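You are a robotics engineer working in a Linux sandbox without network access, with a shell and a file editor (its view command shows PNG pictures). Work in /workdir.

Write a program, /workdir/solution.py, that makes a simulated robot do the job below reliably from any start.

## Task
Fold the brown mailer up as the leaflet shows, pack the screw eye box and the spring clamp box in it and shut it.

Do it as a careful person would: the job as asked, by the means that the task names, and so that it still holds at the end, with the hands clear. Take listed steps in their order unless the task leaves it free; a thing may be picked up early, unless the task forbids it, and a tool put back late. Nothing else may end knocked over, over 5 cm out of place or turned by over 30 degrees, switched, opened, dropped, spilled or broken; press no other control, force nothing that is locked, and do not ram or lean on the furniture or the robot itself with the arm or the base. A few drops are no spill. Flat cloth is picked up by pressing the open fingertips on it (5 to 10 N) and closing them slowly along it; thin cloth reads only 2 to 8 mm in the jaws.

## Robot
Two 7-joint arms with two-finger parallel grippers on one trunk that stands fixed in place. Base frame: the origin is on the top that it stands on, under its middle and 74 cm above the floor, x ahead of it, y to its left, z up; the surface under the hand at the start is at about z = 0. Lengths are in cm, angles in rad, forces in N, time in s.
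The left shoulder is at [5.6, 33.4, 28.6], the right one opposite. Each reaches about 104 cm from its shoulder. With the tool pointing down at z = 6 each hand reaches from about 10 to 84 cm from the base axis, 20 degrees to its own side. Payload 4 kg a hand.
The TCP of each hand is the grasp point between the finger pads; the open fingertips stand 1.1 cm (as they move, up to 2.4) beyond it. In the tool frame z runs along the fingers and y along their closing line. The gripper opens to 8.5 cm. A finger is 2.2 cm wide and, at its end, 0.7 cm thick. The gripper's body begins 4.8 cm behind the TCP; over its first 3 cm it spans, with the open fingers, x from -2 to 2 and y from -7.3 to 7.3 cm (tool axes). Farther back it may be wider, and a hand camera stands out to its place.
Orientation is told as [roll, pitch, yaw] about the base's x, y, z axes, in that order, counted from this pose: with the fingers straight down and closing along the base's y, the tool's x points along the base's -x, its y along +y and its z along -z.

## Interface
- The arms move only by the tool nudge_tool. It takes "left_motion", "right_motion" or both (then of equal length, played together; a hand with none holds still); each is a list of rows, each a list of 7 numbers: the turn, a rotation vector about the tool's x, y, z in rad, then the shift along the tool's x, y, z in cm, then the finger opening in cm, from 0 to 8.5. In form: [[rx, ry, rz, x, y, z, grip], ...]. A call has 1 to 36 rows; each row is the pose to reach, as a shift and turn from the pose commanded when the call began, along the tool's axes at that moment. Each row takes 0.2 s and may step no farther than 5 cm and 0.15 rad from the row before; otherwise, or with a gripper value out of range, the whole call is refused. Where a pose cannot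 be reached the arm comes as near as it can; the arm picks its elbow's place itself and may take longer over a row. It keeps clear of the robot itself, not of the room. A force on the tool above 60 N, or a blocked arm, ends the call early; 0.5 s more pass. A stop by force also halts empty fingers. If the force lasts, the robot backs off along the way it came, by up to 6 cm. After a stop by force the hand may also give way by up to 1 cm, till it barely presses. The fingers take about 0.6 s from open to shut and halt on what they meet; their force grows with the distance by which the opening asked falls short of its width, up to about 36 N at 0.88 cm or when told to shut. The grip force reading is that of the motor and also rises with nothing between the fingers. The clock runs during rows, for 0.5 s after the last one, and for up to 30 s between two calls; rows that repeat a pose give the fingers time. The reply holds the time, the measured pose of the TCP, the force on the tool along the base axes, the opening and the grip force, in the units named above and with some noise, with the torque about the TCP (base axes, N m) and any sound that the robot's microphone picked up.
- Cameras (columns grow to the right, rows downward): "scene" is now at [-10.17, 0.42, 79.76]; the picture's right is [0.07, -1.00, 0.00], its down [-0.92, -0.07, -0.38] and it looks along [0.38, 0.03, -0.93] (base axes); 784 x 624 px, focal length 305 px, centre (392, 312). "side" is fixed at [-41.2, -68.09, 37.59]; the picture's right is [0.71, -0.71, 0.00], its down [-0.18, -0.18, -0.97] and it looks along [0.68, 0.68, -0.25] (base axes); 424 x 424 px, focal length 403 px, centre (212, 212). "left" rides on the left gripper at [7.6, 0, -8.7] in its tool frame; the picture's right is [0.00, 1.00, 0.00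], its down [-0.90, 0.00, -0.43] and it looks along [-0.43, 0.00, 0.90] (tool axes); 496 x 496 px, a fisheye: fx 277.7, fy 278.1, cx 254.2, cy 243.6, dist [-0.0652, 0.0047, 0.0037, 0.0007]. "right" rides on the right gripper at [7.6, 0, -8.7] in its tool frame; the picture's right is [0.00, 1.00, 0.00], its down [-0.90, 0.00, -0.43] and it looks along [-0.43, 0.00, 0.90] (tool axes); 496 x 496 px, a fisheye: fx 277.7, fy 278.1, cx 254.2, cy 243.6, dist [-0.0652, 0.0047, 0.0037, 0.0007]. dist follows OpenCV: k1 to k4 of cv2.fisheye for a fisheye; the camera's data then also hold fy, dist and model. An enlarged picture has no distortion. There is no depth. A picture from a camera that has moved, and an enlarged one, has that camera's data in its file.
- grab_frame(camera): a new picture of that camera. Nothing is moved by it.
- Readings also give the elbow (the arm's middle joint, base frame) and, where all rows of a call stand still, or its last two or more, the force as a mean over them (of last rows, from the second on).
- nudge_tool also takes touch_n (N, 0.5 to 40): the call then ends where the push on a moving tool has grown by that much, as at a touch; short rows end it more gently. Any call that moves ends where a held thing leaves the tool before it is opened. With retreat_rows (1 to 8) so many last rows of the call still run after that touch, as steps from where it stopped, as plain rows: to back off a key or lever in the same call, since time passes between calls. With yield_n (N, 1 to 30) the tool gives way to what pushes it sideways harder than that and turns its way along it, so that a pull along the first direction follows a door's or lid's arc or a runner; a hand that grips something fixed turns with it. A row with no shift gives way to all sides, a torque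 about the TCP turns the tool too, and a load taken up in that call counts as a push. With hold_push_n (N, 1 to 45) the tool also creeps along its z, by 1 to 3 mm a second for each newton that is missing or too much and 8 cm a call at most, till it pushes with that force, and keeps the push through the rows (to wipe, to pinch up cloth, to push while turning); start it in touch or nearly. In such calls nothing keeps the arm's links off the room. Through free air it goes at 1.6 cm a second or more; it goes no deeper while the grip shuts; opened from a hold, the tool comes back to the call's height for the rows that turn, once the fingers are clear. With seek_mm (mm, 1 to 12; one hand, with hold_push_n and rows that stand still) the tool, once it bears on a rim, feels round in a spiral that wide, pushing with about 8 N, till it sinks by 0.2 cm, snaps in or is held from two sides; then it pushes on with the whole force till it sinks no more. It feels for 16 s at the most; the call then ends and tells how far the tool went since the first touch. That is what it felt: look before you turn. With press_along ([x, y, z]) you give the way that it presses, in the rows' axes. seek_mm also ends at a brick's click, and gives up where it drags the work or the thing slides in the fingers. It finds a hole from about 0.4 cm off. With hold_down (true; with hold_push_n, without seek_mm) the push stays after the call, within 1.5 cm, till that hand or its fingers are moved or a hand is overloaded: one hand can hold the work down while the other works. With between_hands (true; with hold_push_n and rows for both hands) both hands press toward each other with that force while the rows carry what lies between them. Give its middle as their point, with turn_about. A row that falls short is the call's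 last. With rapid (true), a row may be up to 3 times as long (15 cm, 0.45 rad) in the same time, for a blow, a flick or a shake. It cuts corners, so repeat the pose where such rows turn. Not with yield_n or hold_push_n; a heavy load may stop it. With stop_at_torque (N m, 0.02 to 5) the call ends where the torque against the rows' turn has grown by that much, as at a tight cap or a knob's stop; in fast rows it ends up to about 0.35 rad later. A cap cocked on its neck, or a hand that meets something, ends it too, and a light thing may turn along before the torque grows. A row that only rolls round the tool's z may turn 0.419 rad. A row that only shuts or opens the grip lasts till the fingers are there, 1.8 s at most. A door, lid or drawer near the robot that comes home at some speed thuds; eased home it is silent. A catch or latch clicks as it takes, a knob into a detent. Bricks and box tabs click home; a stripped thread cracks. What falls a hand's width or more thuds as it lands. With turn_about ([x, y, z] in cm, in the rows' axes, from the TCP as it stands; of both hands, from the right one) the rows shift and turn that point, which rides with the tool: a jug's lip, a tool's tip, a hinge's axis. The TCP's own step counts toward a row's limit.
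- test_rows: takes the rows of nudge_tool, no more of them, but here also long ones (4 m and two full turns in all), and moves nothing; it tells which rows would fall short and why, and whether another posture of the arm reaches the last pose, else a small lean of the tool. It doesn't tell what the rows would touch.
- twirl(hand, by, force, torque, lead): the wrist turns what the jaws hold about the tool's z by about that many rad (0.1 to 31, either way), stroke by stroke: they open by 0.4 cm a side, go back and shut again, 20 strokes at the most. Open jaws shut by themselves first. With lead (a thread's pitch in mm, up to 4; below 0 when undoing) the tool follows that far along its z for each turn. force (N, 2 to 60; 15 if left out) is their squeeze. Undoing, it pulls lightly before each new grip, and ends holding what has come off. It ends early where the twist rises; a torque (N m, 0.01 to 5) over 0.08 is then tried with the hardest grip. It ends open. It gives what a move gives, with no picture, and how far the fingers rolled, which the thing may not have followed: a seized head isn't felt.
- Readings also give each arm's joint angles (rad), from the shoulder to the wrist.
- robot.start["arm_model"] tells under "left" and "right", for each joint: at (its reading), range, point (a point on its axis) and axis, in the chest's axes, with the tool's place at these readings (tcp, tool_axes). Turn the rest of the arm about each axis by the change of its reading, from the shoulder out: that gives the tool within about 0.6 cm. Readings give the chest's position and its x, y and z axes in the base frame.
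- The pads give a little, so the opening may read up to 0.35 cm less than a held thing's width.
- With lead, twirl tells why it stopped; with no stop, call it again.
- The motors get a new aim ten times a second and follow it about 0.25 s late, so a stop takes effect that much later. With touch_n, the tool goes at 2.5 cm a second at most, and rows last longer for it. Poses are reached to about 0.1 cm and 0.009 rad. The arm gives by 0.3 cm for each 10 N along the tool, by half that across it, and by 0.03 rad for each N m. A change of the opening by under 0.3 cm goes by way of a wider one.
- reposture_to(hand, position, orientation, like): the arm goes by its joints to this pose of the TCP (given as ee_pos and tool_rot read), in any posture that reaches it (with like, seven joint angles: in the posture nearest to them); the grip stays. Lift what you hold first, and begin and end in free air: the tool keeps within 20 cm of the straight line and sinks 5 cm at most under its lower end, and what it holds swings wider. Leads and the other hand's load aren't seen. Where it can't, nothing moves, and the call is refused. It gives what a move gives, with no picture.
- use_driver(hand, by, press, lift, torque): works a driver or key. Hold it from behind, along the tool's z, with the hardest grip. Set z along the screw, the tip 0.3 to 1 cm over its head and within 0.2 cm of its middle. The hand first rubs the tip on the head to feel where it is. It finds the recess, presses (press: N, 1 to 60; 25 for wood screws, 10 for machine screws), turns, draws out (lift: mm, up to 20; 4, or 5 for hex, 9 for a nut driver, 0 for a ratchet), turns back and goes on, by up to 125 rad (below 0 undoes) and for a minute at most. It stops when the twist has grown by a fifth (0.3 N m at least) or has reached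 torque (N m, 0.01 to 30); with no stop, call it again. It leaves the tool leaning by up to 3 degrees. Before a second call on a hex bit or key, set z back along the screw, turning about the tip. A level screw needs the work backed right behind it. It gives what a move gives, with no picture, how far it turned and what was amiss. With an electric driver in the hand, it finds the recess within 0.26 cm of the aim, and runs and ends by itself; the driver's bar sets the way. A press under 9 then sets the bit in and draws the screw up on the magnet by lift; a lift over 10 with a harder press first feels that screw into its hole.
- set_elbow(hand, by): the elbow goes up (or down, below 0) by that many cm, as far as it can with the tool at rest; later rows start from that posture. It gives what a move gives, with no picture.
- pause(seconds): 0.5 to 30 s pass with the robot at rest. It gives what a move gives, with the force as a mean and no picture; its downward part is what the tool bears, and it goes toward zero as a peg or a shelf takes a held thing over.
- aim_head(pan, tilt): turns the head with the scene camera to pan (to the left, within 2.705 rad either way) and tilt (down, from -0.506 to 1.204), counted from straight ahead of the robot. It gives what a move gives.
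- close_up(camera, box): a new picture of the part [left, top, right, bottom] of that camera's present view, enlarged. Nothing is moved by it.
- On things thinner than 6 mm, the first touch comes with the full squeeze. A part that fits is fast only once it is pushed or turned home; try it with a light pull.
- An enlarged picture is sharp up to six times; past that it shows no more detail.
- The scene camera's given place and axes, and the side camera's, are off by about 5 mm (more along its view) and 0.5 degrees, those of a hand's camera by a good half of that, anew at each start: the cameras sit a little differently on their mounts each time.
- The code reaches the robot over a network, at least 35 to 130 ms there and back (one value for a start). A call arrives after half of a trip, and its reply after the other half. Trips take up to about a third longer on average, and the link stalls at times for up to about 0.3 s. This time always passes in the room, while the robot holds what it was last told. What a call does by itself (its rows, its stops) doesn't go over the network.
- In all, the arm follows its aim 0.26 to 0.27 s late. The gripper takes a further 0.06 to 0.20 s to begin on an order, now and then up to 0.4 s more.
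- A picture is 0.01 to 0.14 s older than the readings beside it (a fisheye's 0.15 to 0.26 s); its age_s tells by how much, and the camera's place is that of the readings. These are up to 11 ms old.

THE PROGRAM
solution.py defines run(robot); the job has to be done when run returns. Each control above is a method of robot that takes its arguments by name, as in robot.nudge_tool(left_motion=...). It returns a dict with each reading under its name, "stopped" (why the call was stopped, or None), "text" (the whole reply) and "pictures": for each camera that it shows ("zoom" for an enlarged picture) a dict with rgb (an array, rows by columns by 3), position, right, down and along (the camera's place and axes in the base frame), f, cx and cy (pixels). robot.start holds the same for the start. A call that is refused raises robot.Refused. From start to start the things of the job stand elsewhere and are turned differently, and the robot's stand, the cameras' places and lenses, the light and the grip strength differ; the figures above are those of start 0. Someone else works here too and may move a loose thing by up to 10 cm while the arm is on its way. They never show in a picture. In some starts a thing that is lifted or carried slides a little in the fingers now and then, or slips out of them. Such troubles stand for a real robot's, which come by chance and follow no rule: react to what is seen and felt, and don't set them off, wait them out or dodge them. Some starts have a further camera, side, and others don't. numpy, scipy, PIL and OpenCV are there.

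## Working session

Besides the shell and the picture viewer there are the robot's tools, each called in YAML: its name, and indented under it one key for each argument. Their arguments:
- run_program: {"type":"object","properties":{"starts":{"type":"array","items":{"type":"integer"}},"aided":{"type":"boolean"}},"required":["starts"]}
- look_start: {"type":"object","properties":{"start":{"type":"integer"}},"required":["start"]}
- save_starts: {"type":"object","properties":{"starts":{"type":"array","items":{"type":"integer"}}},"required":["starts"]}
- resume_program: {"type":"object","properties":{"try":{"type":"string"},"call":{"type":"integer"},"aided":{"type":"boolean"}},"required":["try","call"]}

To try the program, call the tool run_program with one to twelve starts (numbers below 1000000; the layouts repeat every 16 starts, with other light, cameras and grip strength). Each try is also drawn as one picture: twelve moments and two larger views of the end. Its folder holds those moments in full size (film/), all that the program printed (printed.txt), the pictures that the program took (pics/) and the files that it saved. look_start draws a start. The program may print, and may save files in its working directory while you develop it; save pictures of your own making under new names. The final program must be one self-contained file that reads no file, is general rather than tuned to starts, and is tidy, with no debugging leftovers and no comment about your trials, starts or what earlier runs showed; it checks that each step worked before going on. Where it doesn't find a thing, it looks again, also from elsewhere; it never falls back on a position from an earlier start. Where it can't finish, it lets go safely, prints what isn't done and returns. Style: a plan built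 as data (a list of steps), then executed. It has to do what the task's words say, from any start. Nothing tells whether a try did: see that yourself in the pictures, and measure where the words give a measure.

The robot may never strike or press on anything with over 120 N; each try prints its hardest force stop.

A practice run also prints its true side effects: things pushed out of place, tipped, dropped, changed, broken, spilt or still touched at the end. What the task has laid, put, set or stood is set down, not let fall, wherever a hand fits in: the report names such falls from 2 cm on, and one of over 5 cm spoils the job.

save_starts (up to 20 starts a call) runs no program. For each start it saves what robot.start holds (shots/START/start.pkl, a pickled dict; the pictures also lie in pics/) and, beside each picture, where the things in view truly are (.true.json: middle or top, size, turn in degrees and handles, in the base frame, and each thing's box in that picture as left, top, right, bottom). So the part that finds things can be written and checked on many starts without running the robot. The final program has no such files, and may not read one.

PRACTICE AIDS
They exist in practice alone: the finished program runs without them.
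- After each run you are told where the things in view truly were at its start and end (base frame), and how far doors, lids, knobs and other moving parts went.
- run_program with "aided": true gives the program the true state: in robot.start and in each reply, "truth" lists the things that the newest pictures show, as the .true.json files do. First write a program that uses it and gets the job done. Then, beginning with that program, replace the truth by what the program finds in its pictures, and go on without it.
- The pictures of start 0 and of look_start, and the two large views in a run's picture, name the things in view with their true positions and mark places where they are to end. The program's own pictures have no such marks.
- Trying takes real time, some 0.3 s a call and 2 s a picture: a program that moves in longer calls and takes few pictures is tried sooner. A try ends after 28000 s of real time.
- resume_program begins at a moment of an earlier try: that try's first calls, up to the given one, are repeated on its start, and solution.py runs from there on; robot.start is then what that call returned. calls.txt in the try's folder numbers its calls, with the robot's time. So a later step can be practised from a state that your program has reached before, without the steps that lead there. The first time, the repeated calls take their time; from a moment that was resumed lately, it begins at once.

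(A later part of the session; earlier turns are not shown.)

```bash
cd /workdir && cat src/d_stages.py
```

```text
# ---------------------------------------------------------------- the job as steps
#
# A stage is written for a "work" hand on the mailer's +u side and a "hold" hand on its -u side.
# cast() mirrors it where needed and gives the two roles to the left and the right hand.

Step = namedtuple("Step", "action paths options")
Stage = namedtuple("Stage", "steps folds sweep held_before held_after")
Task = namedtuple("Task", "rank name stage choices")


def step(action, work=(), hold=(), **options):
    paths = {"work": work, "hold": hold}
    return Step(action, {role: [p] if isinstance(p, Stance) else p for role, p in paths.items() if p}, options)


def cast(steps, work_hand, side=1):
    hands = {"work": work_hand, "hold": OTHER[work_hand]}
    return [Step(action, {hands[role]: [mirrored(s, side) for s in path] for role, path in paths.items()}, options)
            for action, paths, options in steps]


def above(s, z):
    return shifted(s, UP * (z - s.tip[2]))


def opened(s, grip):
    return shifted(s, grip=grip)


def card_points(*states):
    """Points on the card as its creases go through these states."""
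    between = [{name: a.get(name, 0) * (1 - t) + b[name] * t for name in b}
               for a, b in zip(states, states[1:]) for t in (0.2, 0.45, 0.7)]
    points = np.vstack([Shape(MAILER, folds).cloud for folds in (*states, *between)])
    points = points[np.argsort(-norm(points))]
    return points[np.unique(np.rint(points / 3), axis=0, return_index=True)[1]]


def rolled_points(points, side, pivot, angle):
    about = vec(-side * pivot, 0, 0)
    return about + (points - about) @ ry(side * angle)


def wall_grip(high=False):
    """The pinch on the front wall by which the mailer is held and carried; high, it clears the contents."""
    return stance((-5.5, -5.4, 3 if high else 1.4), tool(180))


def rolled_grip(pivot, angle):
    return swung(wall_grip(), ry(-angle), vec(-pivot, 0, 0))


def take_wall(high, angle):
    """The closing fingers follow the wall from this angle to upright."""
    def astride(a, play):
        low, top = grip.tip[2] * cos(a), 5.4 * cos(a)
        return shifted(grip, (0, -(low + top) / 2, grip.tip[2] * (sin(a) - 1)), grip=top - low + play)

    grip = wall_grip(high)
    wide = shifted(astride(angle, 0), (0, -1.5 + 2 * cos(angle), 0), grip=7.5)
    closing = [astride(a, 0.3) for a in np.arange(angle, 90, 8)]
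    return [step("reach", hold=above(wide, 9)),
            step("look"),
            step("move", hold=[above(wide, 9), wide, astride(angle, 2), *closing] + [shifted(grip, 0.3 * UP)] * 3 + [grip]),
            step("take", hold=grip)]


def leave_wall(high):
    grip = wall_grip(high)
    wide = shifted(grip, (0, -1.5, 0), grip=5)
    return [step("move", hold=[opened(grip, 1.3)] * 4 + [wide, above(wide, 9)]), step("leave")]


def front_wall(folds, side, lean):
    """One stroke pries the wall's edge off the table by friction, a second gets under it."""
    def pad(angle, radius, lift=0.0, u=-2.5, tilt=6):
        edge = vec(u, -5.4 - radius * cos(angle), lift + radius * sin(angle))
        return stance(edge + rx(tilt) @ vec(0, 1.75, 0), tool(180, 0, -tilt), 3.5)

    floor, grip = stance((1.8, 3, CARD + 1.1 * sin(lean)), tool(0, lean), 6.5), wall_grip()
    steps = [
        step("reach", work=above(floor, 4), hold=pad(0, 6.3, 4)),
        step("look"),
        step("move", work=above(floor, 1.5), hold=pad(0, 6.3, 0.8)),
        step("press", work=floor, push=(0, -6, -37)),
        step("press", hold=pad(0, 6.1), push=(0, 0, -2.5)),
        step("find_edge", hold=pad(0, 5.3), push=(0, 13.5, -3)),
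        step("move", hold=[pad(a, 5.3 + 0.3 * sin(a)) for a in range(4, 45, 4)], pace=1, bearing=True),
        step("move", hold=[pad(35, 5), pad(25, 6.5), pad(0, 6.3, 0.8, tilt=12), pad(0, 6.3, 0.2, -5.5, 17)]
             + [pad(a, 4.6, -1.1, -5.5, 17) for a in range(15, 86, 10)], pace=1.5),
        step("move", hold=[shifted(grip, (0, 0.6, 0), grip=3), opened(grip, 1.2), grip, grip], pace=1.5),
        step("move", work=above(floor, 9)),
        step("take", hold=grip),
    ]
    return Stage(steps, {**folds, "front": 48}, card_points(folds, {**folds, "front": 90}), False, True)


def back_wall(folds, side):
    """The blank is rolled till a wing stands clear; lifted by that wing, floor and back wall rise in turn."""
    def pad(floor, wall, depth=1.8, push=0.2):
        slope = floor + wall
        lean, grip = np.interp(slope, [45, 80], [18, 4]), np.interp(slope, [20, 60], [8.5, 5])
        edge = vec(10.2, -5.4 - push, 0.15) + rx(floor) @ vec(0, 10.8, 0) + rx(slope) @ vec(0, 14.8, 0)
        return stance(edge - rx(-lean) @ vec(0, grip / 2, depth), tool(0, 0, lean), grip)

    near = pad(7, 0, push=-1.5)
    steps = [
        step("reach", work=above(near, 9)),
        step("look"),
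        step("move", work=above(near, 9), hold=rolled_grip(14, 9)),
        step("move", work=[near, pad(7, 0)], pace=1.5),
        step("move", work=[pad(12, 0), pad(18, 0)], hold=[rolled_grip(14, 5), wall_grip()], pace=2),
        step("move", work=[pad(25, 0), pad(32, 3), pad(38, 6, 2, 0.1)]
             + [pad(43, a, 2.2, 0) for a in (13, 20, 28, 36, 44, 52)], pace=2),
        step("wait", seconds=1.5),
        step("move", work=[pad(43, 35, 2.2, 0), pad(30, 27, 2, -0.5), pad(15, 22, 2, -1), pad(0, 20, 1.5, -2),
                           above(pad(0, 20, 1.5, -2), 14)], pace=3),
    ]
    lifted = [vec(0, -5.4, 0) + (card_points({**folds, "front": 90 + a, "back": a}) + [0, 5.4, 0]) @ rx(-a)
              for a in (12, 28, 45)]
    sweep = np.vstack(lifted + [rolled_points(card_points(folds), side, 14, 9)])
    after = {**folds, "front": 79, "back": 9, "floor": 7, "lid": 1, ("wing", 1): 1, ("wing", -1): 1}
    return Stage(steps, after, sweep, True, True)


def creases(folds, side):
    """Both walls are pressed far over, so that they spring back to upright and no farther."""
    def behind(wall, angle, radius, u=3.0, lean=0):
        v = 5.4 + radius * cos(angle) + 0.15 * sin(angle) + np.interp(angle, [90, 135], [1.25, 0.65])
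        return stance((u, wall * v, 0.15 + radius * sin(angle) - 0.15 * cos(angle) + 1.1 * sin(lean)), tool(0, lean))

    def under_flap(angle, gap=0.0):
        """The fingers lie aslant under the flap's side edge, close to the lid."""
        edge = vec(7.7 + gap, 5.4, 0.15) + rx(angle) @ vec(0, np.interp(angle, [16, 50], [17.6, 16.3]), -0.15)
        return stance(edge + (0, 1.25 * sin(angle), 0) + ry(35) @ vec(1.1, 0, -2.4), tool(0, 35))

    far_side = stance((-19, 0, CARD + 0.1), tool(180, -7), 7.6)
    steps = [
        step("reach", work=above(under_flap(11.5, 2.5), 7), hold=above(far_side, 4)),
        step("look"),
        step("move", work=under_flap(11.5, 2.5), hold=above(far_side, 1.3)),
        step("press", hold=far_side, push=(0, 0, -30)),
        step("move", work=[under_flap(11.5), under_flap(16, -0.2)], pace=1.2),
        step("move", work=[under_flap(a, -0.3) for a in range(24, 88, 9)]
             + [behind(1, a, 13.3, 6.8, 35) for a in (97, 108, 120)] + [behind(1, 128, 12.5, 5, 20)], pace=2),
        step("move", work=[behind(1, 132, 10), behind(1, 134, 6)], pace=2),
        step("move", work=[behind(1, a, 6) for a in (141, 148, 155, 161)], pace=0.4),
        step("move", work=behind(1, 165, 6), pace=0.04),
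        step("wait", seconds=2.5),
        step("move", work=[behind(1, 134, 6), behind(1, 131, 12)]
             + [behind(1, a, 17.5) for a in (126, 112, 100, 88, 74)]
             + [stance((3, v, z), tool(0)) for v, z in ((12, 23), (-12.5, 23), (-12.5, 0.8), (-11, 1.6), (-9.2, 2.8))]
             + [behind(-1, a, np.interp(a, [90, 130], [3.5, 4.6])) for a in (90, 105, 120, 134)], pace=3.5),
        step("move", work=[behind(-1, a, 4.6) for a in (144, 154, 164)], pace=0.4),
        step("wait", seconds=2),
        step("move", work=[behind(-1, a, 4.4) for a in (130, 110, 90, 70)] + [stance((3, -9, 9), tool(0))], pace=3),
        step("move", hold=above(far_side, 9)),
    ]
    ears_bent = {(ear, s): angle for ear, angle in (("front ear", -11), ("back ear", -27)) for s in (1, -1)}
    flat = {**folds, "floor": 0}
    sweep = card_points(flat, {**flat, "back": 90}, {**flat, "back": 160})
    return Stage(steps, {**flat, "front": 87, "back": 88, **ears_bent}, sweep, False, False)


def ears(folds, side):
    """The back ear is drawn round under the wing by an open finger, the front ear pushed by the shut ones.
    Each is then pinched where it should stand."""
    back = [stance(tip, tool(*angles), grip) for tip, angles, grip in (
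        ((17.6, 7.8, 1.7), (30, 19, 6), 8.5), ((14.4, 6.9, 1.7), (32, 25, 6), 8.5), ((15.2, 4.6, 1.3), (30, 20, 6), 8.5),
        ((13.9, 1.3, 1.3), (10, 18, 4), 8), ((11.6, 0.4, 1.4), (-18, 18, -2), 6), ((9.6, 0.5, 1.6), (-50, 12, -11), 4.5),
        ((7.2, 1.4, 1.5), (-85, 7, -16), 4), ((5, 1.7, 1.3), (-90, 6, -17), 4), ((3.6, 3.05, 1.2), (-90, 6, -22), 4))]
    front = [stance((u, v, 2.4), tool(-90, 8)) for u, v in (
        (13.2, -9), (13.9, -6.6), (13.5, -4.6), (12.2, -2.8), (10.4, -1.4), (8.6, -1.2), (7.2, -1.9), (6.3, -2.95))]

    def feel_ear(v, lean, then):
        pinch = stance((9, v, 2.4), tool(-90, 4, lean))
        return [step("move", work=[above(opened(pinch, 3.5), z) for z in (7, 2.4)] + [opened(pinch, 1), pinch, pinch], pace=3),
                step("feel", work=pinch, what="ear"),
                step("move", work=[opened(pinch, 2)] * 3 + [above(opened(pinch, 2), 7), *then])]

    steps = [
        step("reach", work=above(back[0], 8)),
        step("press", hold=wall_grip(), push=(0, 0, -13)),
        step("look"),
        step("move", work=[above(back[0], 8)] + back, pace=2),
        step("wait", seconds=1.5),
        step("move", work=[back[-2], back[-3], shifted(back[-3], (0, -1, 5.4))]),
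        *feel_ear(1.7, -14, [above(front[0], 7), front[0]]),
        step("move", work=front[1:], pace=1.5),
        step("wait", seconds=1.5),
        step("move", work=[*front[:-5:-1], above(front[-4], 7)]),
        *feel_ear(-2, 0, []),
        step("move", work=above(front[-4], 9), hold=wall_grip()),
    ]
    after = {**folds, ("front ear", side): 87, ("back ear", side): 87}
    return Stage(steps, after, card_points(folds), True, True)


def side_wall(folds, side):
    """The back wall is pushed upright by its wing, lest its ear jam the roll. The mailer is then tipped
    to get under the side wall's edge, and that wall is raised, rolled in, pinched and pressed home."""
    def ramp(u, z, lean=25, gap=0.0):
        axes = tool(-90, lean, -5)
        return stance(vec(u, -0.4, z) + 2.3 * axes[:, 2] + ry(lean) @ vec(1.25 + gap, 0, 0), axes)

    def raised(angle):
        edge = ry(-angle) @ vec(11.3, 0, -0.15)
        return ramp(9.3 + edge[0], 0.25 + edge[2], np.interp(angle, [30, 80], [25, 0]))

    def astride(inner, z, grip):
        return stance((inner + grip / 2, -0.9, z), tool(-90, 0, -7), grip)

    pivot = 9.4 if ("outer", -side) in folds else 20.6
    roll = np.degrees(np.arcsin(6 / (20.6 + pivot)))
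    near, pinch, top = ramp(20.3, 5.4, gap=1.2), astride(8.95, 2.4, 0), stance((8.9, 0.5, 6.05), tool(-90, 0, -12))
    righting = [stance((u, v, 12), tool(-90, 10)) for u, v in ((16.5, 10), (11.8, 11.5), (11.8, 5.5), (11.8, 8), (17, 7.5))]
    steps = [
        step("reach", work=righting[0]),
        step("look"),
        step("move", work=righting + [shifted(near, (1, 0, 4))], pace=2),
        step("move", work=[shifted(near, (1, 0, 2)), near], hold=rolled_grip(pivot, roll), pace=2),
        step("move", work=ramp(20.3, 5.4)),
        step("move", work=[ramp(19.9, 5.5), raised(30)], hold=[rolled_grip(pivot, roll / 2), wall_grip()]),
        step("move", work=[raised(a) for a in (45, 60, 75, 90)], pace=2.5),
        step("move", work=[astride(*row) for row in (
            (8.3, 9.2, 0), (6.3, 8.2, 0), (4.8, 6.7, 0), (5.2, 6.6, 5), (5.2, 4.8, 5), (5.2, 3.2, 4.6), (5.8, 2, 3.7),
            (7, 1, 2.5), (8, 0.9, 1.5), (8.6, 0.9, 0.7), (8.95, 0.9, 0), (8.95, 0.9, 0))], pace=2),
        step("move", work=[above(opened(pinch, 1.3), z) for z in (0.9, 0.9, 0.9, 2.4)] + [pinch] * 3, pace=1),
        step("move", work=[above(pinch, 1.2), above(opened(pinch, 1), 0.9), above(opened(pinch, 1), 0.8)], pace=0.25),
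        step("move", work=[above(opened(pinch, 2.5), z) for z in (0.8, 0.8, 7.5)] + [above(top, 7.5), above(top, 6.8)]),
        step("press", work=top, push=(0, 0, -16)),
        step("move", work=above(top, 9)),
        step("listen", sound="click"),
    ]
    after = {**folds, ("outer", side): 90, ("top", side): 90, ("inner", side): 90}
    sweep = np.vstack([card_points(folds, {**folds, ("outer", side): 90}),
                       rolled_points(card_points(folds), side, pivot, roll)])
    return Stage(steps, after, sweep, True, True)


def box_grip(name, lean, end):
    """A grip across a small box, in its frame; the camera and the lean are toward this end."""
    offset = 1.4 if lean < 25 else 0
    grip = stance((offset, 0, 0.35 + 1.1 * sin(lean)), tool(0, lean), BOXES[name][1] - 1)
    return swung(grip, rz(end), vec(0, 0, 0))


def pick_box(name, grip, height):
    width = BOXES[name][1]
    wide = opened(grip, width + 2.6)
    return [step("reach", work=above(wide, 7), frame=name),
            step("look", frame=name),
            step("move", work=[above(wide, 4), wide], frame=name, pace=2.5),
            step("move", work=[opened(grip, width + 0.6), grip, grip], frame=name),
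            step("move", work=above(grip, height), frame=name, pace=2),
            step("take", work=grip, frame=name)]


def pack(folds, side, name, u, lean):
    """The two boxes lie side by side, each from the front wall to the back wall."""
    down = shifted(placed(box_grip(name, lean, 0), vec(u, 0.2, -90)), CARD * UP)
    free = opened(down, BOXES[name][1] + 0.6)
    steps = [
        step("reach", work=shifted(down, (0, -2.5, 8))),
        step("look"),
        step("set_down", work=[shifted(down, 7 * UP), free]),
        step("move", work=shifted(free, (0, -0.5, 8)), pace=2),
        step("see_packed", name=name),
    ]
    return Stage(steps, folds, card_points(folds), False, False)


LID_HINGE = vec(0, 5.4, 5.65)


def on_lid(s, lid):
    """A stance given from the hinge of the upright lid, with the lid tilted forward."""
    return shifted(swung(s, rx(lid), vec(0, 0, 0)), LID_HINGE)


def flap(folds, side):
    """The flap is pinched from the side and turned; it keeps enough spring to hold the lid shut."""
    def pinch(angle, grip=0.0, draw=0):
        s = swung(stance((4, 0, 12.7), tool(0, 55), grip), rx(angle), vec(0, 0, 10.4))
        return shifted(on_lid(s, 0), draw=draw)

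    steps = [
        step("reach", work=pinch(0, 6, 7)),
        step("look"),
        step("move", work=[pinch(0, 6, 7), pinch(0, 6), pinch(0, 2), pinch(0), pinch(0)]),
        step("feel", work=pinch(0), what="flap"),
        step("move", work=[pinch(a) for a in range(14, 113, 14)]),
        step("wait", seconds=1.5),
        step("move", work=[pinch(a) for a in range(98, -11, -27)] + [pinch(0, 3)] * 3 + [pinch(0, 3, 7)]),
    ]
    return Stage(steps, {**folds, "flap": 12}, card_points(folds), True, True)


def over_lid(lid, radius, gap=0.0):
    """The shut fingers bear on the lid, this far from its hinge."""
    return stance(LID_HINGE + rx(lid) @ vec(-3.5, 0.15 + gap, radius) + [0, 1.1, 0.1], tool(-90, -14))


def wings(folds, side):
    """Both hands fold the wings in and tilt the lid, and one presses it down. The wings then hold it ajar."""
    def wing(angle, lid=0, grip=0.0, draw=0.0):
        s = swung(stance((10.8, 0, 5.8), tool(0), grip), rz(-angle), vec(8.2, 0, 0))
        return shifted(on_lid(s, lid), draw=draw)

    def both(action, path, **options):
        return step(action, work=path, hold=[mirrored(s) for s in path], **options)

    drawn = wing(90, 42, 2.5, 4.2)
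    away = [wing(90, 42, 2.5)] * 3 + [drawn, shifted(drawn, (4.5, 0, 0.5), grip=1)]
    steps = [
        both("reach", [wing(0, 0, 4.5, 6)]),
        step("look"),
        both("move", [wing(0, 0, 4.5, 6), wing(0, 0, 4.5), wing(0, 0, 1.5), wing(0), wing(0)]),
        both("feel", [wing(0)], what="wing"),
        both("move", [wing(a) for a in (15, 30, 45, 60, 75, 93)]
             + [wing(93, 10), wing(93, 20), wing(92, 31), wing(90, 42)]),
        step("move", hold=[mirrored(s) for s in away]
             + [stance((-13, 2, 14), tool(-90, -5)), over_lid(42, 7.5, 2), over_lid(42, 7.5)], pace=3),
        step("move", work=away + [stance((12, -9, 16.5), tool(-90, 8))], pace=3),
        step("move", hold=[over_lid(50, 7)] + [over_lid(lid, 6.6) for lid in (60, 73, 86)], pace=0.6),
        step("wait", seconds=1.5),
        step("move", hold=[over_lid(60, 6.6), over_lid(60, 5, 3)], pace=1.5),
    ]
    after = {**folds, "front": 90, "back": 90, "lid": 66, ("wing", 1): 90, ("wing", -1): 90}
    return Stage(steps, after, card_points(folds), False, False)


def flap_edge(folds):
    rotation, shift = panel_frames(folds)["flap"]
    return rotation @ vec(0, 26, CARD / 2) + shift


def shut(folds, side):
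    """One hand backs the mailer while the other pushes the flap's edge in over the front wall.
    That hand then bears on the wall, and the flap slides down its fingers as the lid is pressed."""
    def guide(v, z, back=-4):
        """The shut fingers, with their rear face at v."""
        return stance((2.8, v - 1.1, z + 0.2), tool(-90, 14, back))

    def backstop(gap, z=3.2):
        return stance((-0.5, 6.6 + gap, z), tool(-90, -14, 4), 8.5)

    _, v, z = edge = flap_edge(folds)
    steps = [
        step("reach", work=guide(v - 3, z + 3, 10), hold=backstop(1.5, 9)),
        step("look"),
        step("move", hold=[backstop(1.5), backstop(0)], pace=1.5),
        step("meet_flap", work=[guide(v - 3, z - 1.4, 10), guide(v - 0.3, z - 1.7, 10), guide(-7.7, z - 2.9, 7),
                                guide(-6.9, 6.2, 3), guide(-4.6, 6)], edge=edge, shares=(1, 1, 0.6, 0, 0)),
        step("press", work=guide(-4.6, 5.55), push=(0, 4, -18)),
        step("move", hold=[backstop(1.5), backstop(1.5, 9), over_lid(42, 6.6, 2), over_lid(42, 6.6)], pace=2.5),
        step("move", hold=[over_lid(lid, 6.6) for lid in (55, 66, 77)], pace=0.6),
        step("move", work=[guide(-4.6, 6.3), guide(-6.5, 7), guide(-7, 11)], pace=1.5),
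        step("move", hold=over_lid(88, 6.6), pace=0.5),
        step("press", hold=over_lid(90, 6.6), push=(0, 0, -12)),
        step("wait", seconds=1.5),
        step("move", hold=over_lid(90, 6.6, 5), pace=1.5),
    ]
    return Stage(steps, {**folds, "lid": 90, "flap": 90}, card_points(folds), False, False)


def choices(**options):
    return [dict(zip(options, values)) for values in itertools.product(*options.values())]


# Tasks of equal rank may be done in either order.
JOB = [
    Task(1, "raise the front wall", front_wall, choices(side=(1, -1), lean=(6, 22))),
    Task(2, "raise the back wall", back_wall, choices(side=(1, -1))),
    Task(3, "crease both walls", creases, choices(side=(1, -1))),
    Task(4, "fold in the right ears", ears, choices(side=[1])),
    Task(4, "fold in the left ears", ears, choices(side=[-1])),
    Task(5, "roll in the right wall", side_wall, choices(side=[1])),
    Task(5, "roll in the left wall", side_wall, choices(side=[-1])),
    Task(6, "pack the screw eye box", pack, choices(side=[1], name=["screw eye box"], u=[-2.7], lean=(5, 20))),
    Task(7, "pack the spring clamp box", pack, choices(side=[1], name=["spring clamp box"], u=[3.3], lean=(5, 20))),
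    Task(8, "fold the flap", flap, choices(side=(1, -1))),
    Task(9, "tuck in the wings", wings, choices(side=(1, -1))),
    Task(10, "tuck in the flap and shut the lid", shut, choices(side=(1, -1))),
]
```

```bash
cd /workdir && cat src/b_vision.py src/c_arm.py
```

```text
# ---------------------------------------------------------------- seeing

CAMERAS = ("scene", "left", "right")


class Picture:
    def __init__(self, camera, data):
        self.camera, self.data = camera, data
        self.position = np.array(data["position"], float)
        self.axes = np.array([data["right"], data["down"], data["along"]], float)
        rgb = cv2.GaussianBlur(np.asarray(data["rgb"], np.float32), (0, 0), 1.0) + 6
        self.light = rgb.mean(2)
        self.tint = np.log(rgb[..., [0, 2]] / rgb[..., [1]])
        green = (self.tint.sum(2) < -0.2) & (self.tint[..., 0] < -0.05) & (self.light > 50)
        table_tint, table_light = (-0.2, -0.11), 70
        if green.sum() > 500:
            table_tint, table_light = np.median(self.tint[green], 0), np.median(self.light[green])
        red, blue = np.moveaxis(self.tint - table_tint, 2, 0)
        self.masks = {
            "table": (abs(red + blue) < 0.12) & (abs(red - blue) < 0.27) & (red < 0.16) & (self.light > 0.42 * table_light),
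            MAILER: (red - blue > 0.3) & (red > 0.2) & (red < 0.7) & (red + blue < 0.36) & (self.light > 30),
            "screw eye box": (blue > 0.38) & (blue - red > 0.42) & (self.light > 25),
            "spring clamp box": (red > 0.62) & (red + blue > 0.62) & (self.light > 25),
        }

    def project(self, points, error=np.zeros(6)):
        """Pixels of points, for a camera that sits off by this shift and turn along its own axes."""
        data = self.data
        seen = ((points - self.position) @ self.axes.T - error[:3]) @ turn(error[3:])
        flat = seen[..., :2] / np.maximum(seen[..., 2:], 1e-3)
        if data.get("model") == "fisheye":
            angle = np.arctan(norm(flat))
            flat = unit(flat) * (angle * np.polyval([*data["dist"][::-1], 1], angle ** 2))[..., None]
        return np.clip(flat * [data["f"], data.get("fy", data["f"])] + [data["cx"], data["cy"]], -9000, 9000)

    def on_plane(self, pixel, z):
        data = self.data
        flat = (pixel - vec(data["cx"], data["cy"])) / data["f"]
        if data.get("model") == "fisheye":
            angles = np.linspace(0, 1.5, 100)
            radii = angles * np.polyval([*data["dist"][::-1], 1], angles ** 2)
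            flat = unit(flat) * np.tan(np.interp(norm(flat), radii, angles))
        ray = vec(*flat, 1) @ self.axes
        return self.position + ray * (z - self.position[2]) / min(ray[2], -1e-3)

    def gain(self, name):
        """A gain where the thing's colour shows and a loss where the table does."""
        return self.masks[name] - 2.0 * self.masks["table"]

    def silhouette(self, outlines, pose, error, zoom=1):
        drawn = np.zeros(np.multiply(self.light.shape, zoom), np.uint8)
        for outline in outlines:
            cv2.fillPoly(drawn, [np.rint(self.project(to_world(pose, outline), error) * zoom).astype(np.int32)], 1)
        return drawn

    def scale(self, points):
        return self.data["f"] / norm(points - self.position)


def sample(image, pixels, order=0):
    return ndimage.map_coordinates(image.astype(np.float32), [pixels[..., 1], pixels[..., 0]], order=order)


def pose_grid(xs, ys, yaws):
    return np.stack(np.meshgrid(xs, ys, yaws, indexing="ij"), -1).reshape(-1, 3).astype(float)


class Gauge:
    """Finds poses in pictures, and learns from them how the cameras sit on their mounts."""

    def __init__(self):
        self.errors = np.zeros((3, 6))
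        self.spread = np.diag(np.square([0.5, 0.5, 1, 0.5, 0.5, 0.5] + [0.3, 0.3, 0.5, 0.3, 0.3, 0.3] * 2))

    def error(self, picture):
        return self.errors[CAMERAS.index(picture.camera)]

    def search(self, pictures, shape, around, reach, swing):
        """The pose near this one at which the shape covers most of its colour and least of the table."""
        step, turn_step = reach / 7, max(swing / 24, 5)
        for _ in range(3):
            points = (shape.edge + (0.2 + step / 2) * shape.inward)[::max(1, len(shape.edge) // 130)]
            shifts = np.arange(-reach, reach + 1e-6, step)
            poses = around + pose_grid(shifts, shifts, np.arange(-swing, swing + 1e-6, turn_step))
            world = to_world(poses, points)
            around = poses[sum(sample(p.gain(shape.name), p.project(world, self.error(p))).sum(1) for p in pictures).argmax()]
            reach, swing, step, turn_step = 2 * step, 2 * turn_step, step / 2.5, turn_step / 2.5
        return around

    def edges(self, picture, error, shape, pose, reach):
        """Outline points that meet the table in the picture: index, outward normal and pixel found."""
        def project(points):
            return picture.project(to_world(pose, points), error)

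        pixels = project(shape.edge)
        normal = unit(project(shape.edge + 0.1 * shape.tangent) - pixels)[:, ::-1] * [1, -1]
        normal *= np.sign(dot(normal, pixels - project(shape.edge + 0.1 * shape.inward)))[:, None]
        scale = picture.scale(to_world(pose, shape.edge))[:, None]
        drawn = picture.silhouette(shape.outlines, pose, error, zoom=3)
        keep = (pixels > 4).all(1) & (pixels < np.subtract(picture.light.shape[::-1], 5)).all(1)
        for gap in (0.6, 0.3 * scale, 0.6 * scale, scale):
            keep &= sample(drawn, (pixels + normal * gap) * 3) == 0
        pixels, normal, scale = pixels[keep], normal[keep], scale[keep]
        blur = np.maximum(2.5, 0.25 * scale)
        count = int(4 * reach * np.median(scale / blur)) + 5 if keep.any() else 5
        rays = pixels[:, None] + (np.arange(-count, count + 1) * blur / 4)[..., None] * normal[:, None]
        tint = np.stack([sample(picture.tint[..., i], rays, 1) for i in (0, 1)], -1)
        ground = picture.masks["table"] | (picture.masks[MAILER] & (shape.name in BOXES))
        meets = sample(picture.masks[shape.name], rays)[:, :-8] * sample(ground, rays)[:, 8:]
        change = meets * norm(tint[:, 2:-6] - tint[:, 6:-2])
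        weight = change ** 2 * (abs(np.arange(change.shape[1]) - change.argmax(1)[:, None]) <= 3)
        found = weight.sum(1) > 0
        seen = (weight[..., None] * rays[:, 4:-4]).sum(1)[found] / weight.sum(1)[found, None]
        return np.flatnonzero(keep)[found], (normal / scale)[found], seen

    def fit(self, pictures, shape, guess):
        """Fits the outline. Gives the pose and the bent shape, or None where the pictures do not bear them out."""
        creases = CREASES if shape.name == MAILER and shape.folds else []
        angles = [shape.folds.get(crease, 0) for crease in creases]
        prior = np.r_[self.errors.ravel(), guess, angles]
        trust = np.diag(np.r_[np.zeros(18), 1, 1, 0.1, np.where(np.isin(angles, (0, 90)), 0.3, 0.015)])
        trust[:18, :18] = np.linalg.inv(self.spread + np.eye(18) * 0.2 ** 2 * (shape.name in BOXES))
        slots = [slice(6 * CAMERAS.index(p.camera), 6 * CAMERAS.index(p.camera) + 6) for p in pictures]
        state = prior.copy()
        for reach in (2.2, 1.6, 1.0, 0.6, 0.5)[not creases:]:
            found = [self.edges(p, state[slot], shape, state[18:21], reach) for p, slot in zip(pictures, slots)]
            swings = np.reshape([shape.bent({crease: angle + 1}).edge - shape.edge for crease, angle in zip(creases, angles)],
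                                (-1, *shape.edge.shape))

            def misses(x):
                points = to_world(x[18:21], shape.edge + np.tensordot(x[21:] - angles, swings, 1))
                return np.concatenate([dot(p.project(points[index], x[slot]) - seen, normal)
                                       for p, slot, (index, normal, seen) in zip(pictures, slots, found)])

            slopes = (np.array([misses(state + 0.01 * e) for e in np.eye(len(state))]) - misses(state)).T / 0.01
            for _ in range(4):
                miss = misses(state)
                weighted = slopes.T * 25 / (1 + (miss / (0.25 * reach)) ** 2) ** 2
                total = trust + weighted @ slopes
                state = state - np.linalg.solve(total, trust @ (state - prior) + weighted @ miss)
            angles = state[21:]
            shape = shape.bent(dict(zip(creases, angles)))
        pose, bare = state[18:21], 0
        for picture, slot in zip(pictures, slots):
            inset = max(0.5, 3 / picture.scale(pose * [1, 1, 0]))
            inside = picture.project(to_world(pose, shape.edge + inset * shape.inward), state[slot])
            core = cv2.erode(picture.silhouette(shape.outlines, pose, state[slot]), np.ones((5, 5)))
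            bare = max(bare, sample(core * picture.masks["table"], inside).mean())
        pixel_sizes = np.concatenate([norm(normal) for _, normal, _ in found])
        hits = (abs(miss) < np.maximum(0.15, 0.8 * pixel_sizes)).sum()
        self.quality = hits, len(miss), bare
        if hits < max(18, (0.5 + 3.5 * bare) * len(miss)):
            return None
        if shape.name == MAILER:
            self.errors = state[:18].reshape(3, 6)
            self.spread = np.linalg.inv(total)[:18, :18] + np.eye(18) * 0.01 ** 2
        return pose, shape

    def swing(self, pictures, shape, pose, creases):
        """Turns these creases, one by one, to where the shape covers clearly more card and less table."""
        def area(bent):
            return sum(gain[p.silhouette(bent.outlines[::2], pose, self.error(p)) > 0].sum() for p, gain in zip(pictures, gains))

        gains = [p.gain(MAILER) / p.scale(pose * [1, 1, 0]) ** 2 for p in pictures]
        for crease in creases:
            options = [(shape.bent({crease: shape.folds.get(crease, 0) + by}), by) for by in range(-96, 97, 12)]
            shape = max(options, key=lambda option: area(option[0]) - 0.1 * abs(option[1]) - 4 * bool(option[1]))[0]
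        return shape

    def find(self, pictures, shape, room, area):
        """Looks for the shape wherever a patch of its colour, of about this area in cm2, lies on the table."""
        patches = []
        for picture in pictures:
            mask = cv2.morphologyEx(picture.masks[shape.name].astype(np.uint8), cv2.MORPH_CLOSE, np.ones((5, 5)))
            _, _, stats, middles = cv2.connectedComponentsWithStats(mask)
            for size, middle in zip(stats[1:, cv2.CC_STAT_AREA], middles[1:]):
                place = picture.on_plane(middle, 0.5)
                share = size / picture.scale(place) ** 2 / area
                if 0.1 < share < 4 and room.inset(place) > -2:
                    patches.append((size, *place[:2]))
        for _, x, y in sorted(patches, reverse=True)[:4]:
            guess = self.search(pictures, shape, vec(x, y, 0), 0.55 * area ** 0.5, 180)
            found = self.fit(pictures, shape, guess)
            if found:
                return found
        return None


def to_segment(points, a, b):
    t = np.clip((points - a) @ (b - a) / dot(b - a, b - a), 0, 1)
    return norm(points - a - t[..., None] * (b - a))


# The robot's own fixed parts, as capsules: two arm bases and the camera pole with its foot.
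MOUNTS = [(vec(6, y, z0), vec(6, y, z1), r) for y in (33, -33) for z0, z1, r in ((0, 20, 5.2), (26, 29, 8))] + [
    (vec(0, 0, 0), vec(0, 0, 5), 5.6), (vec(-8, 0, 9), vec(4.5, 0, 9), 3.8), (vec(0, 0, 10), vec(-17, 0, 78), 2),
    (vec(-14, -5, 80), vec(-14, 5, 80), 9)]


class Room:
    """The table, the walls by it and the leaflet stand, from the scene camera's picture."""
    LOW, SIZE = vec(-40, -100, 0), (150, 200, 85)
    TABLE_HEIGHT = 74
    STAND_WIDTH, STAND_DEPTH, STAND_HEIGHT, STAND_SLOPE = 42, 20, 27, 64
    ELBOW_PLAY = 0.12  # The elbows stray, so a wall's margin grows with the height.

    def __init__(self, picture, robot_balls):
        self.cells = np.moveaxis(np.indices(self.SIZE, np.float32), 0, -1) + self.LOW.astype(np.float32)
        self.ground = ground = self.cells[:, :, 0]
        pixels, rays = picture.project(ground), ground - picture.position
        light = sample(picture.light, pixels)
        self.green = ndimage.binary_opening(sample(picture.masks["table"], pixels) > 0, np.ones((3, 3)))
        self.seen = light > 0
        for middle, radius in robot_balls + [(p, r) for a, b, r in MOUNTS[:-1] for p in np.linspace(a, b, 14)]:
            sight = middle - picture.position
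            self.seen &= norm(np.cross(unit(rays), sight)) > radius + 0.02 * norm(sight)
        labels, count = ndimage.label(ndimage.binary_dilation(self.green, iterations=8))
        self.green &= labels == 1 + np.argmax(ndimage.sum(self.green, labels, range(1, count + 1)))
        middle, size, angle = cv2.minAreaRect(ground[self.green, :2].astype(np.float32))
        self.sides = [(n, n @ vec(*middle, 0) + size[i % 2] / 2) for i, n in enumerate(rz(angle + 90 * np.arange(4))[..., 0])]
        bright = light > 0.75 * np.median(light[self.green & self.seen])
        strips = [(self.seen & (abs(ground @ n - offset - 5) < 3) & (ground @ n - offset > -self.inset(ground) - 0.01), n, offset)
                  for n, offset in self.sides]
        floor = ground + rays * self.TABLE_HEIGHT / picture.position[2]
        self.walls, floor_in_view = [], np.ones_like(bright)
        for strip, normal, offset in sorted(strips, key=lambda side: -bright[side[0]].sum()):
            if bright[strip & floor_in_view].sum() > max(30, (strip & floor_in_view).sum() / 2):
                self.walls.append((normal, offset))
                floor_in_view &= floor @ normal < offset - 10
        self.stand = self.field = None

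    def inset(self, points):
        """How far points lie inside the table's edge."""
        return np.min([offset - points @ normal for normal, offset in self.sides], 0)

    def find_stand(self, blank):
        """The stand is the large thing on the table that is not the blank; its foot faces the blank."""
        other = (self.seen & ~self.green & (self.inset(self.ground) > 1)).astype(np.uint8)
        for outline in blank:
            corners = np.round(outline - self.LOW)[:, 1::-1].astype(np.int32)
            cv2.fillPoly(other, [corners], 0)
            cv2.polylines(other, [corners], True, 0, 2)
        other = ndimage.binary_opening(other, np.ones((3, 3)))
        other &= ndimage.binary_dilation(ndimage.binary_opening(other, np.ones((8, 8))), iterations=3)
        border = self.ground[other & ndimage.binary_dilation(self.green, iterations=2)]
        if other.sum() < 150 or len(border) < 20:
            return
        feet = []
        for yaw in range(360):
            across, depth = (border @ rz(yaw))[:, :2].T
            front = np.percentile(depth, 3)
            if front > (blank[0][0] @ rz(yaw))[1]:
                feet.append((across[depth < front + 1.5], front, yaw))
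        foot, front, yaw = max(feet, key=lambda option: len(option[0]) * np.ptp(option[0]))
        across, depth = (self.ground[self.green] @ rz(yaw))[:, :2].T
        beside = across[abs(depth - front - 4) < 1]
        low = beside[beside < foot.min()].max(initial=min(foot.min(), foot.max() - self.STAND_WIDTH))
        high = beside[beside > foot.max()].min(initial=max(foot.max(), foot.min() + self.STAND_WIDTH))
        self.stand = vec(*(rz(yaw) @ vec((low + high) / 2, front - 0.5, 0))[:2], yaw), (high - low) / 2

    def map_out(self, blank):
        self.find_stand(blank)
        gaps = [to_segment(self.cells, a, b) - r for a, b, r in MOUNTS]
        gaps += [offset - 1 - self.cells @ (normal + self.ELBOW_PLAY * UP) for normal, offset in self.walls]
        if self.stand:
            u, v, z = np.moveaxis(to_local(self.stand[0], self.cells), -1, 0)
            side = abs(u) - self.stand[1]
            profile = np.max([z * cos(self.STAND_SLOPE) - v * sin(self.STAND_SLOPE), -v,
                              z - self.STAND_HEIGHT, v - self.STAND_DEPTH], 0)
            gaps.append(np.where((side > 0) & (profile > 0), np.hypot(side, profile), np.maximum(side, profile)))
        self.field = np.min(gaps, 0).astype(np.float32)
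        self.flat_field = np.min([np.full(self.SIZE[:2], 50)] + [gap[..., 0] for gap in gaps[len(MOUNTS):]], 0)

    def gap(self, points, card=False):
        """The distance to the nearest obstacle. Card that lies flat slides under the robot's mounts."""
        i, j, k = np.moveaxis(np.clip(np.rint(points - self.LOW).astype(int), 0, np.subtract(self.SIZE, 1)), -1, 0)
        return np.where(k < 2, self.flat_field[i, j], self.field[i, j, k]) if card else self.field[i, j, k]


# ---------------------------------------------------------------- the arms

HANDS = ("left", "right")
OTHER = {"left": "right", "right": "left"}
SHOULDER = {"left": vec(6, 33, 28.6), "right": vec(6, -33, 28.6)}
UPPER_ARM, FOREARM, WRIST_TO_TCP = 42.1, 31.4, 31.0

# A hand's stance: the point between its fingertips, its tool axes and its opening.
Stance = namedtuple("Stance", "tip axes grip")


def finger_reach(grip):
    """How far the fingertips stand beyond the TCP."""
    return np.sqrt(5.75 ** 2 - (grip / 2 - 0.57) ** 2) - 3.32


def tool(camera, out=0, back=0):
    """Fingers down, the camera toward this heading, the wrist leaning toward +u and +v."""
    return rx(-back) @ ry(out) @ rz(camera) @ np.diag([1.0, -1, -1])


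def stance(tip, axes, grip=0):
    return Stance(np.array(tip, float), axes, float(grip))


def shifted(s, by=(0, 0, 0), draw=0, grip=None):
    return Stance(s.tip + by - draw * s.axes[:, 2], s.axes, s.grip if grip is None else grip)


def swung(s, rotation, about):
    return Stance(about + rotation @ (s.tip - about), rotation @ s.axes, s.grip)


def mirrored(s, side=-1):
    return Stance(s.tip * [side, 1, 1], s.axes * np.outer([side, 1, 1], [1, side, 1]), s.grip)


def placed(s, pose):
    """A stance in a thing's frame, seen from the robot, for one pose of the thing or for many."""
    return Stance(to_world(pose, s.tip[None])[..., 0, :], rz(pose[..., 2]) @ s.axes, s.grip)


def pose_of(grip, s):
    """The pose of a thing that a hand in this stance holds by this grip."""
    rotation = s.axes @ grip.axes.T
    return vec(*(s.tip - rotation @ grip.tip)[:2], heading(rotation[:, 0]))


def hand_balls(grip):
    """Balls round a hand: x, y in the tool's axes, height above the fingertips, radius."""
    finger = [(0, grip / 2 + 0.4, 1.2, 1.2), (0, grip / 2 + 0.6, 3.6, 1.4), (0, grip / 3 + 2.4, 6.4, 1.9),
              (0, grip / 7 + 4.6, 9.3, 1.8), (5, 2, 17.5, 2.9)]
    body = [(0, 0, 11, 3.6), (0, 0, 15, 4.1), (0, 0, 20, 4.8), (0, 0, 26.5, 5), (-3.7, 0, 12.5, 2.2), (8, 0, 12.2, 2.5)]
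    return np.array(finger + [(x, -y, h, r) for x, y, h, r in finger] + body)


class Posture:
    """An arm with its elbow up, for one stance of its hand or for many."""

    def __init__(self, hand, s, elbow=None):
        self.stance, shoulder = s, SHOULDER[hand]
        along = s.axes[..., 2]
        self.wrist = s.tip - along * (WRIST_TO_TCP + finger_reach(s.grip))
        span, line = norm(self.wrist - shoulder), unit(self.wrist - shoulder)
        across = unit(np.cross(UP, line))
        near = np.clip((span ** 2 + UPPER_ARM ** 2 - FOREARM ** 2) / (2 * span), 0, UPPER_ARM)[..., None]
        if elbow is None:
            elbow = shoulder + line * near + np.cross(line, across) * np.sqrt(UPPER_ARM ** 2 - near ** 2)
        forearm = unit(self.wrist - elbow)
        straight, aside, inward = dot(forearm, along), dot(across, along), dot(np.cross(across, forearm), along)
        flat = across - (forearm + along) * (aside / np.maximum(1 + straight, 0.05))[..., None]
        twist = np.arctan2(dot(flat, s.axes[..., 0]), -dot(flat, s.axes[..., 1]))
        roll = np.arctan2(np.clip(aside, -0.25, 0.25) - aside, abs(inward) + 0.05) * np.tanh(8 * inward + 1)
        self.last_joint = wrap(np.degrees(twist - roll))
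        bend = np.degrees(np.arccos(np.clip(straight, -1, 1)))
        self.slack = np.min([span - 24.6, 71.5 - span, (112 - bend) / 3, (168 - abs(self.last_joint)) / 7,
                             (150 - abs(heading(line))) / 7, norm((self.wrist - shoulder)[..., :2]) - 9], 0)
        self.elbow = elbow
        self.limbs = np.stack([s.tip - along * 19, s.tip - along * 26] + list(np.linspace(self.wrist, elbow, 5))
                              + list(np.linspace(elbow, shoulder, 5)[1:3]), -2)
        self.limb_radii = vec(4.6, 4.6, 5, 5.5, 5.8, 6.5, 7.8, 7.5, 7)

    def balls(self):
        hand = hand_balls(self.stance.grip)
        middles = self.stance.tip[..., None, :] + (hand[:, :3] * [1, 1, -1]) @ np.swapaxes(self.stance.axes, -1, -2)
        return np.concatenate([middles, self.limbs[..., 2:, :]], -2), np.r_[hand[:, 3], self.limb_radii[2:] + 0.4]

    def room_slack(self, room):
        """The least margin, in about cm, to the ends of the joints and to the room."""
        middles, radii = self.balls()
        return np.minimum(self.slack, (room.gap(middles) - radii).min(-1) - 0.5)


def ball_gap(a, a_radii, b, b_radii):
    return (norm(a[..., :, None, :] - b[..., None, :, :]) - a_radii[:, None] - b_radii).min((-1, -2))
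```

```bash
cd /workdir && cat dev.py; cat sm; cat ln; cat ed.py; cat dr
```

```text
# ======== dev layer
import pickle, traceback, time, sys
np.set_printoptions(precision=2, suppress=True, linewidth=200)
def LOG(*a):
    with open("log.txt", "a") as f: print(*a, file=f)
class Spy:
    def __init__(s, robot):
        s.r, s.start, s.Refused, s.n, s.T, s.clock = robot, robot.start, robot.Refused, 0, {}, 0
        s.note(robot.start)
    def note(s, rep):
        s.clock = rep.get("clock", s.clock)
        for t in rep.get("truth") or (): s.T[t["name"].replace("brown mailer ", "")] = t
    def __getattr__(s, name):
        def call(**kw):
            try: rep = getattr(s.r, name)(**kw)
            except s.Refused as e: s.n += 1; LOG("   REFUSED", s.n, name, e); raise
            s.n += 1; s.note(rep)
            if name in ("nudge_tool", "reposture_to"):
                for l in rep["text"].split("\n"):
                    if not l.startswith(("clock", "left_", "right_", "chest", "head pan", "left joints", "right joints", "stops so far", "touch")): LOG("   !", s.n, l[:200])
                with open("q.txt", "a") as f:
                    for h in HANDS: print(int(h == "left"), *rep[h + "_ee_pos"], *rep[h + "_tool_rot"], *rep[h + "_joint angles"], *rep[h + "_elbow"], s.n, file=f)
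            return rep
        return call
    def pose(s, name):
        t = s.T.get("brown mailer" if name == MAILER else name)
        return vec(*t["centre"][:2], t.get("yaw", 0)) if t else np.full(3, np.nan)
    def angles(s):
        return " ".join("".join(w[0] for w in k.split()).upper() + f"={t['now']:.0f}" for k, t in sorted(s.T.items()) if abs(t.get("now", 0) - s.__dict__.setdefault("A", {}).get(k, 0)) > 2.5 and not s.A.update({k: t["now"]}))
def spy_on(action):
    plain = getattr(Worker, action)
    def wrapped(w, paths, *a, **kw):
        r = w.robot
        try: return plain(w, paths, *a, **kw)
        except Trouble as e:
            if not hasattr(e, "told"):
                e.told = 1; LOG("TROUBLE", r.n, w.tasks[0].name if w.tasks else "", action, e); w.troubles = getattr(w, "troubles", 0) + 1
                if w.troubles > MAX_TROUBLES: raise KeyboardInterrupt
            raise
        finally:
            f = kw.get("frame") or kw.get("name") or MAILER; true = r.pose(f); P = true if true[0] == true[0] else w.poses[f]; o = []
            for h in paths or ():
                m = w.arms.measured(h, w.arms.aim[h].grip)
                o.append(f"{h[0].upper()}{to_local(P, m.tip).round(1)} F{(w.arms.force(h) @ rz(P[2])).round().astype(int)} g{w.arms.width(h):.1f}" + (f" gf{w.arms.reply[h + '_gripper_force']:.0f}" if action == "take" else ""))
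            d = w.poses[f] - true; d = np.r_[((d * [1, 1, 0]) @ rz(P[2]))[:2], wrap(d[2]) if f == MAILER else wrap(2 * d[2]) / 2].round(1)
            if action not in ("feel", "leave", "park", "find_edge") or sys.exc_info()[0]: LOG(f"#{r.n} t{r.clock:.0f} {action}", kw["task"].name if action == "finish" else "", *o, f"err{d}" if action in ("look", "drag", "carry") or abs(d * [1, 1, .25]).max() > 0.45 else "", r.angles(), "%d/%d,%.2f" % w.gauge.quality if action in ("look", "finish", "set_down", "see_packed") else "")
            if action in ("finish", "take", "drag", "carry"):
                pickle.dump(dict(tasks=[t.name for t in w.tasks], folds=w.folds, poses=w.poses, errors=w.gauge.errors, spread=w.gauge.spread,
                                 holds={h: (x.name, tuple(x.grip), x.pose) for h, x in w.holds.items()}, room=(w.room.sides, w.room.walls, w.room.stand)), open(f"state{r.n}.pkl", "wb"))
            if action == "finish" and kw["task"].rank >= LAST_RANK and (not w.tasks or w.tasks[0].rank > LAST_RANK) and LAST_RANK < 10: raise KeyboardInterrupt
    setattr(Worker, action, wrapped)
for _a in "look find_edge meet_flap reach park move press wait feel listen take leave finish carry drag set_down see_packed".split(): spy_on(_a)
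def ABBR(c): return {"floor": "fl", "front": "FW", "back": "BW", "lid": "L", "flap": "TF"}.get(c) or "LR"[c[1] > 0] + {"front ear": "FE", "back ear": "BE", "wing": "LW", "outer": "OW", "top": "WT", "inner": "IW"}[c[0]]
_pictures, _sight = Worker.pictures, Worker.sight
def _p(w, cams=CAMERAS): w.k = getattr(w, "k", 0) + 1; return [p for p in _pictures(w) if p.camera in cams]
def _s(w, shape, pics):
    r = w.robot; T = {"".join(x[0] for x in k.split()).upper(): t["now"] for k, t in r.T.items() if "now" in t}
    pickle.dump(dict(k=getattr(w, "k", 0), name=shape.name, folds=shape.folds, last=w.poses.get(shape.name), true=r.pose(shape.name), T=T, errors=w.gauge.errors, spread=w.gauge.spread), open(f"look{r.n}{'' if shape.name == MAILER else shape.name[:2]}.pkl", "wb"))
    f = _sight(w, shape, pics)
    if not f: LOG("   unseen", r.n, shape.name, getattr(w.gauge, "quality", ""))
    elif f[1].folds:
        bad = [f"{ABBR(c)} {a:.0f}/{T[ABBR(c)]:.0f}" for c, a in f[1].folds.items() if abs(a - T.get(ABBR(c), a)) > 9]
        if bad: LOG("   seen/true", *bad)
    return f
Worker.pictures, Worker.sight = _p, _s
if STATE:
    import base64
    S = pickle.loads(base64.b64decode(STATE))
    def _survey(w):
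        r = w.room = Room.__new__(Room); r.cells = np.moveaxis(np.indices(r.SIZE, np.float32), 0, -1) + r.LOW.astype(np.float32)
        r.sides, r.walls, r.stand = S["room"]; r.find_stand = lambda b: None; r.map_out(None)
        w.tasks = [t for t in JOB if t.name in S["tasks"] or (t.rank > 8 and "shut the lid" in S["tasks"])]; w.folds, w.poses, w.gauge.errors, w.gauge.spread = S["folds"], S["poses"], S["errors"], S["spread"]
        w.holds = {h: Hold(n, Stance(*g), p) for h, (n, g, p) in S["holds"].items()}; w.card = Shape(MAILER, w.folds)
    def _resume(w): _survey(w); w.stand_clear(); w.take_stock()
    Worker.survey = _resume
_run = run
def run(robot):
    r = Spy(robot)
    try: _run(r)
    except KeyboardInterrupt: pass
    except Exception: LOG(traceback.format_exc()); print("CRASH")
    r.A = {}; LOG("END", r.n, r.clock, round(time.process_time()), r.angles())
#!/bin/bash
# ./sm RUN : troubles, stops and end state of every start of a run
for d in runs/$1_start*; do echo "== $d"; grep -a "TROUBLE\|END\|unseen\|Error\|REFUSED\|stopped" $d/log.txt | grep -v "left the tool" | cut -c1-${2:-170}; done
#!/bin/bash
# ./ln RUN START FROM TO : log lines of calls FROM..TO
awk -v a=$3 -v b=$4 '{if (match($0,/^#[0-9]+/)) n=substr($0,2,RLENGTH-1)+0; if (n>=a && n<=b) print}' runs/$1_start$2/log.txt | grep -v " wait " | sed -E 's/ +/ /g; s/\[ /[/g; s/ \]/]/g; s/\. / /g; s/\.\]/]/g; s/ F\[-?[01] -?[01] -?[01]\]//g; s/ t[0-9]+ / /; s/ move / /; s/ g0.0//g' | cut -c1-${5:-200}
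def sub(p,a,b):
    p={'a':'src/a_base.py','b':'src/b_vision.py','c':'src/c_arm.py','d':'src/d_stages.py','e':'src/e_planner.py','f':'src/f_motion.py','g':'src/g_job.py'}.get(p,p)
    s=open(p).read()
    if isinstance(a,tuple):
        i=s.index(a[0]); j=s.index(a[1],i) if a[1] else len(s); s=s[:i]+b+s[j:]
    else:
        assert a in s,(p,a); s=s.replace(a,b)
    open(p,'w').write(s)
#!/bin/bash
export OMP_NUM_THREADS=1 OPENBLAS_NUM_THREADS=1; echo "$@" | xargs -n1 -P2 sh -c 'python3 dry.py $0 2>&1 | grep -v "^  drag" | tail -${T:-12}'
```

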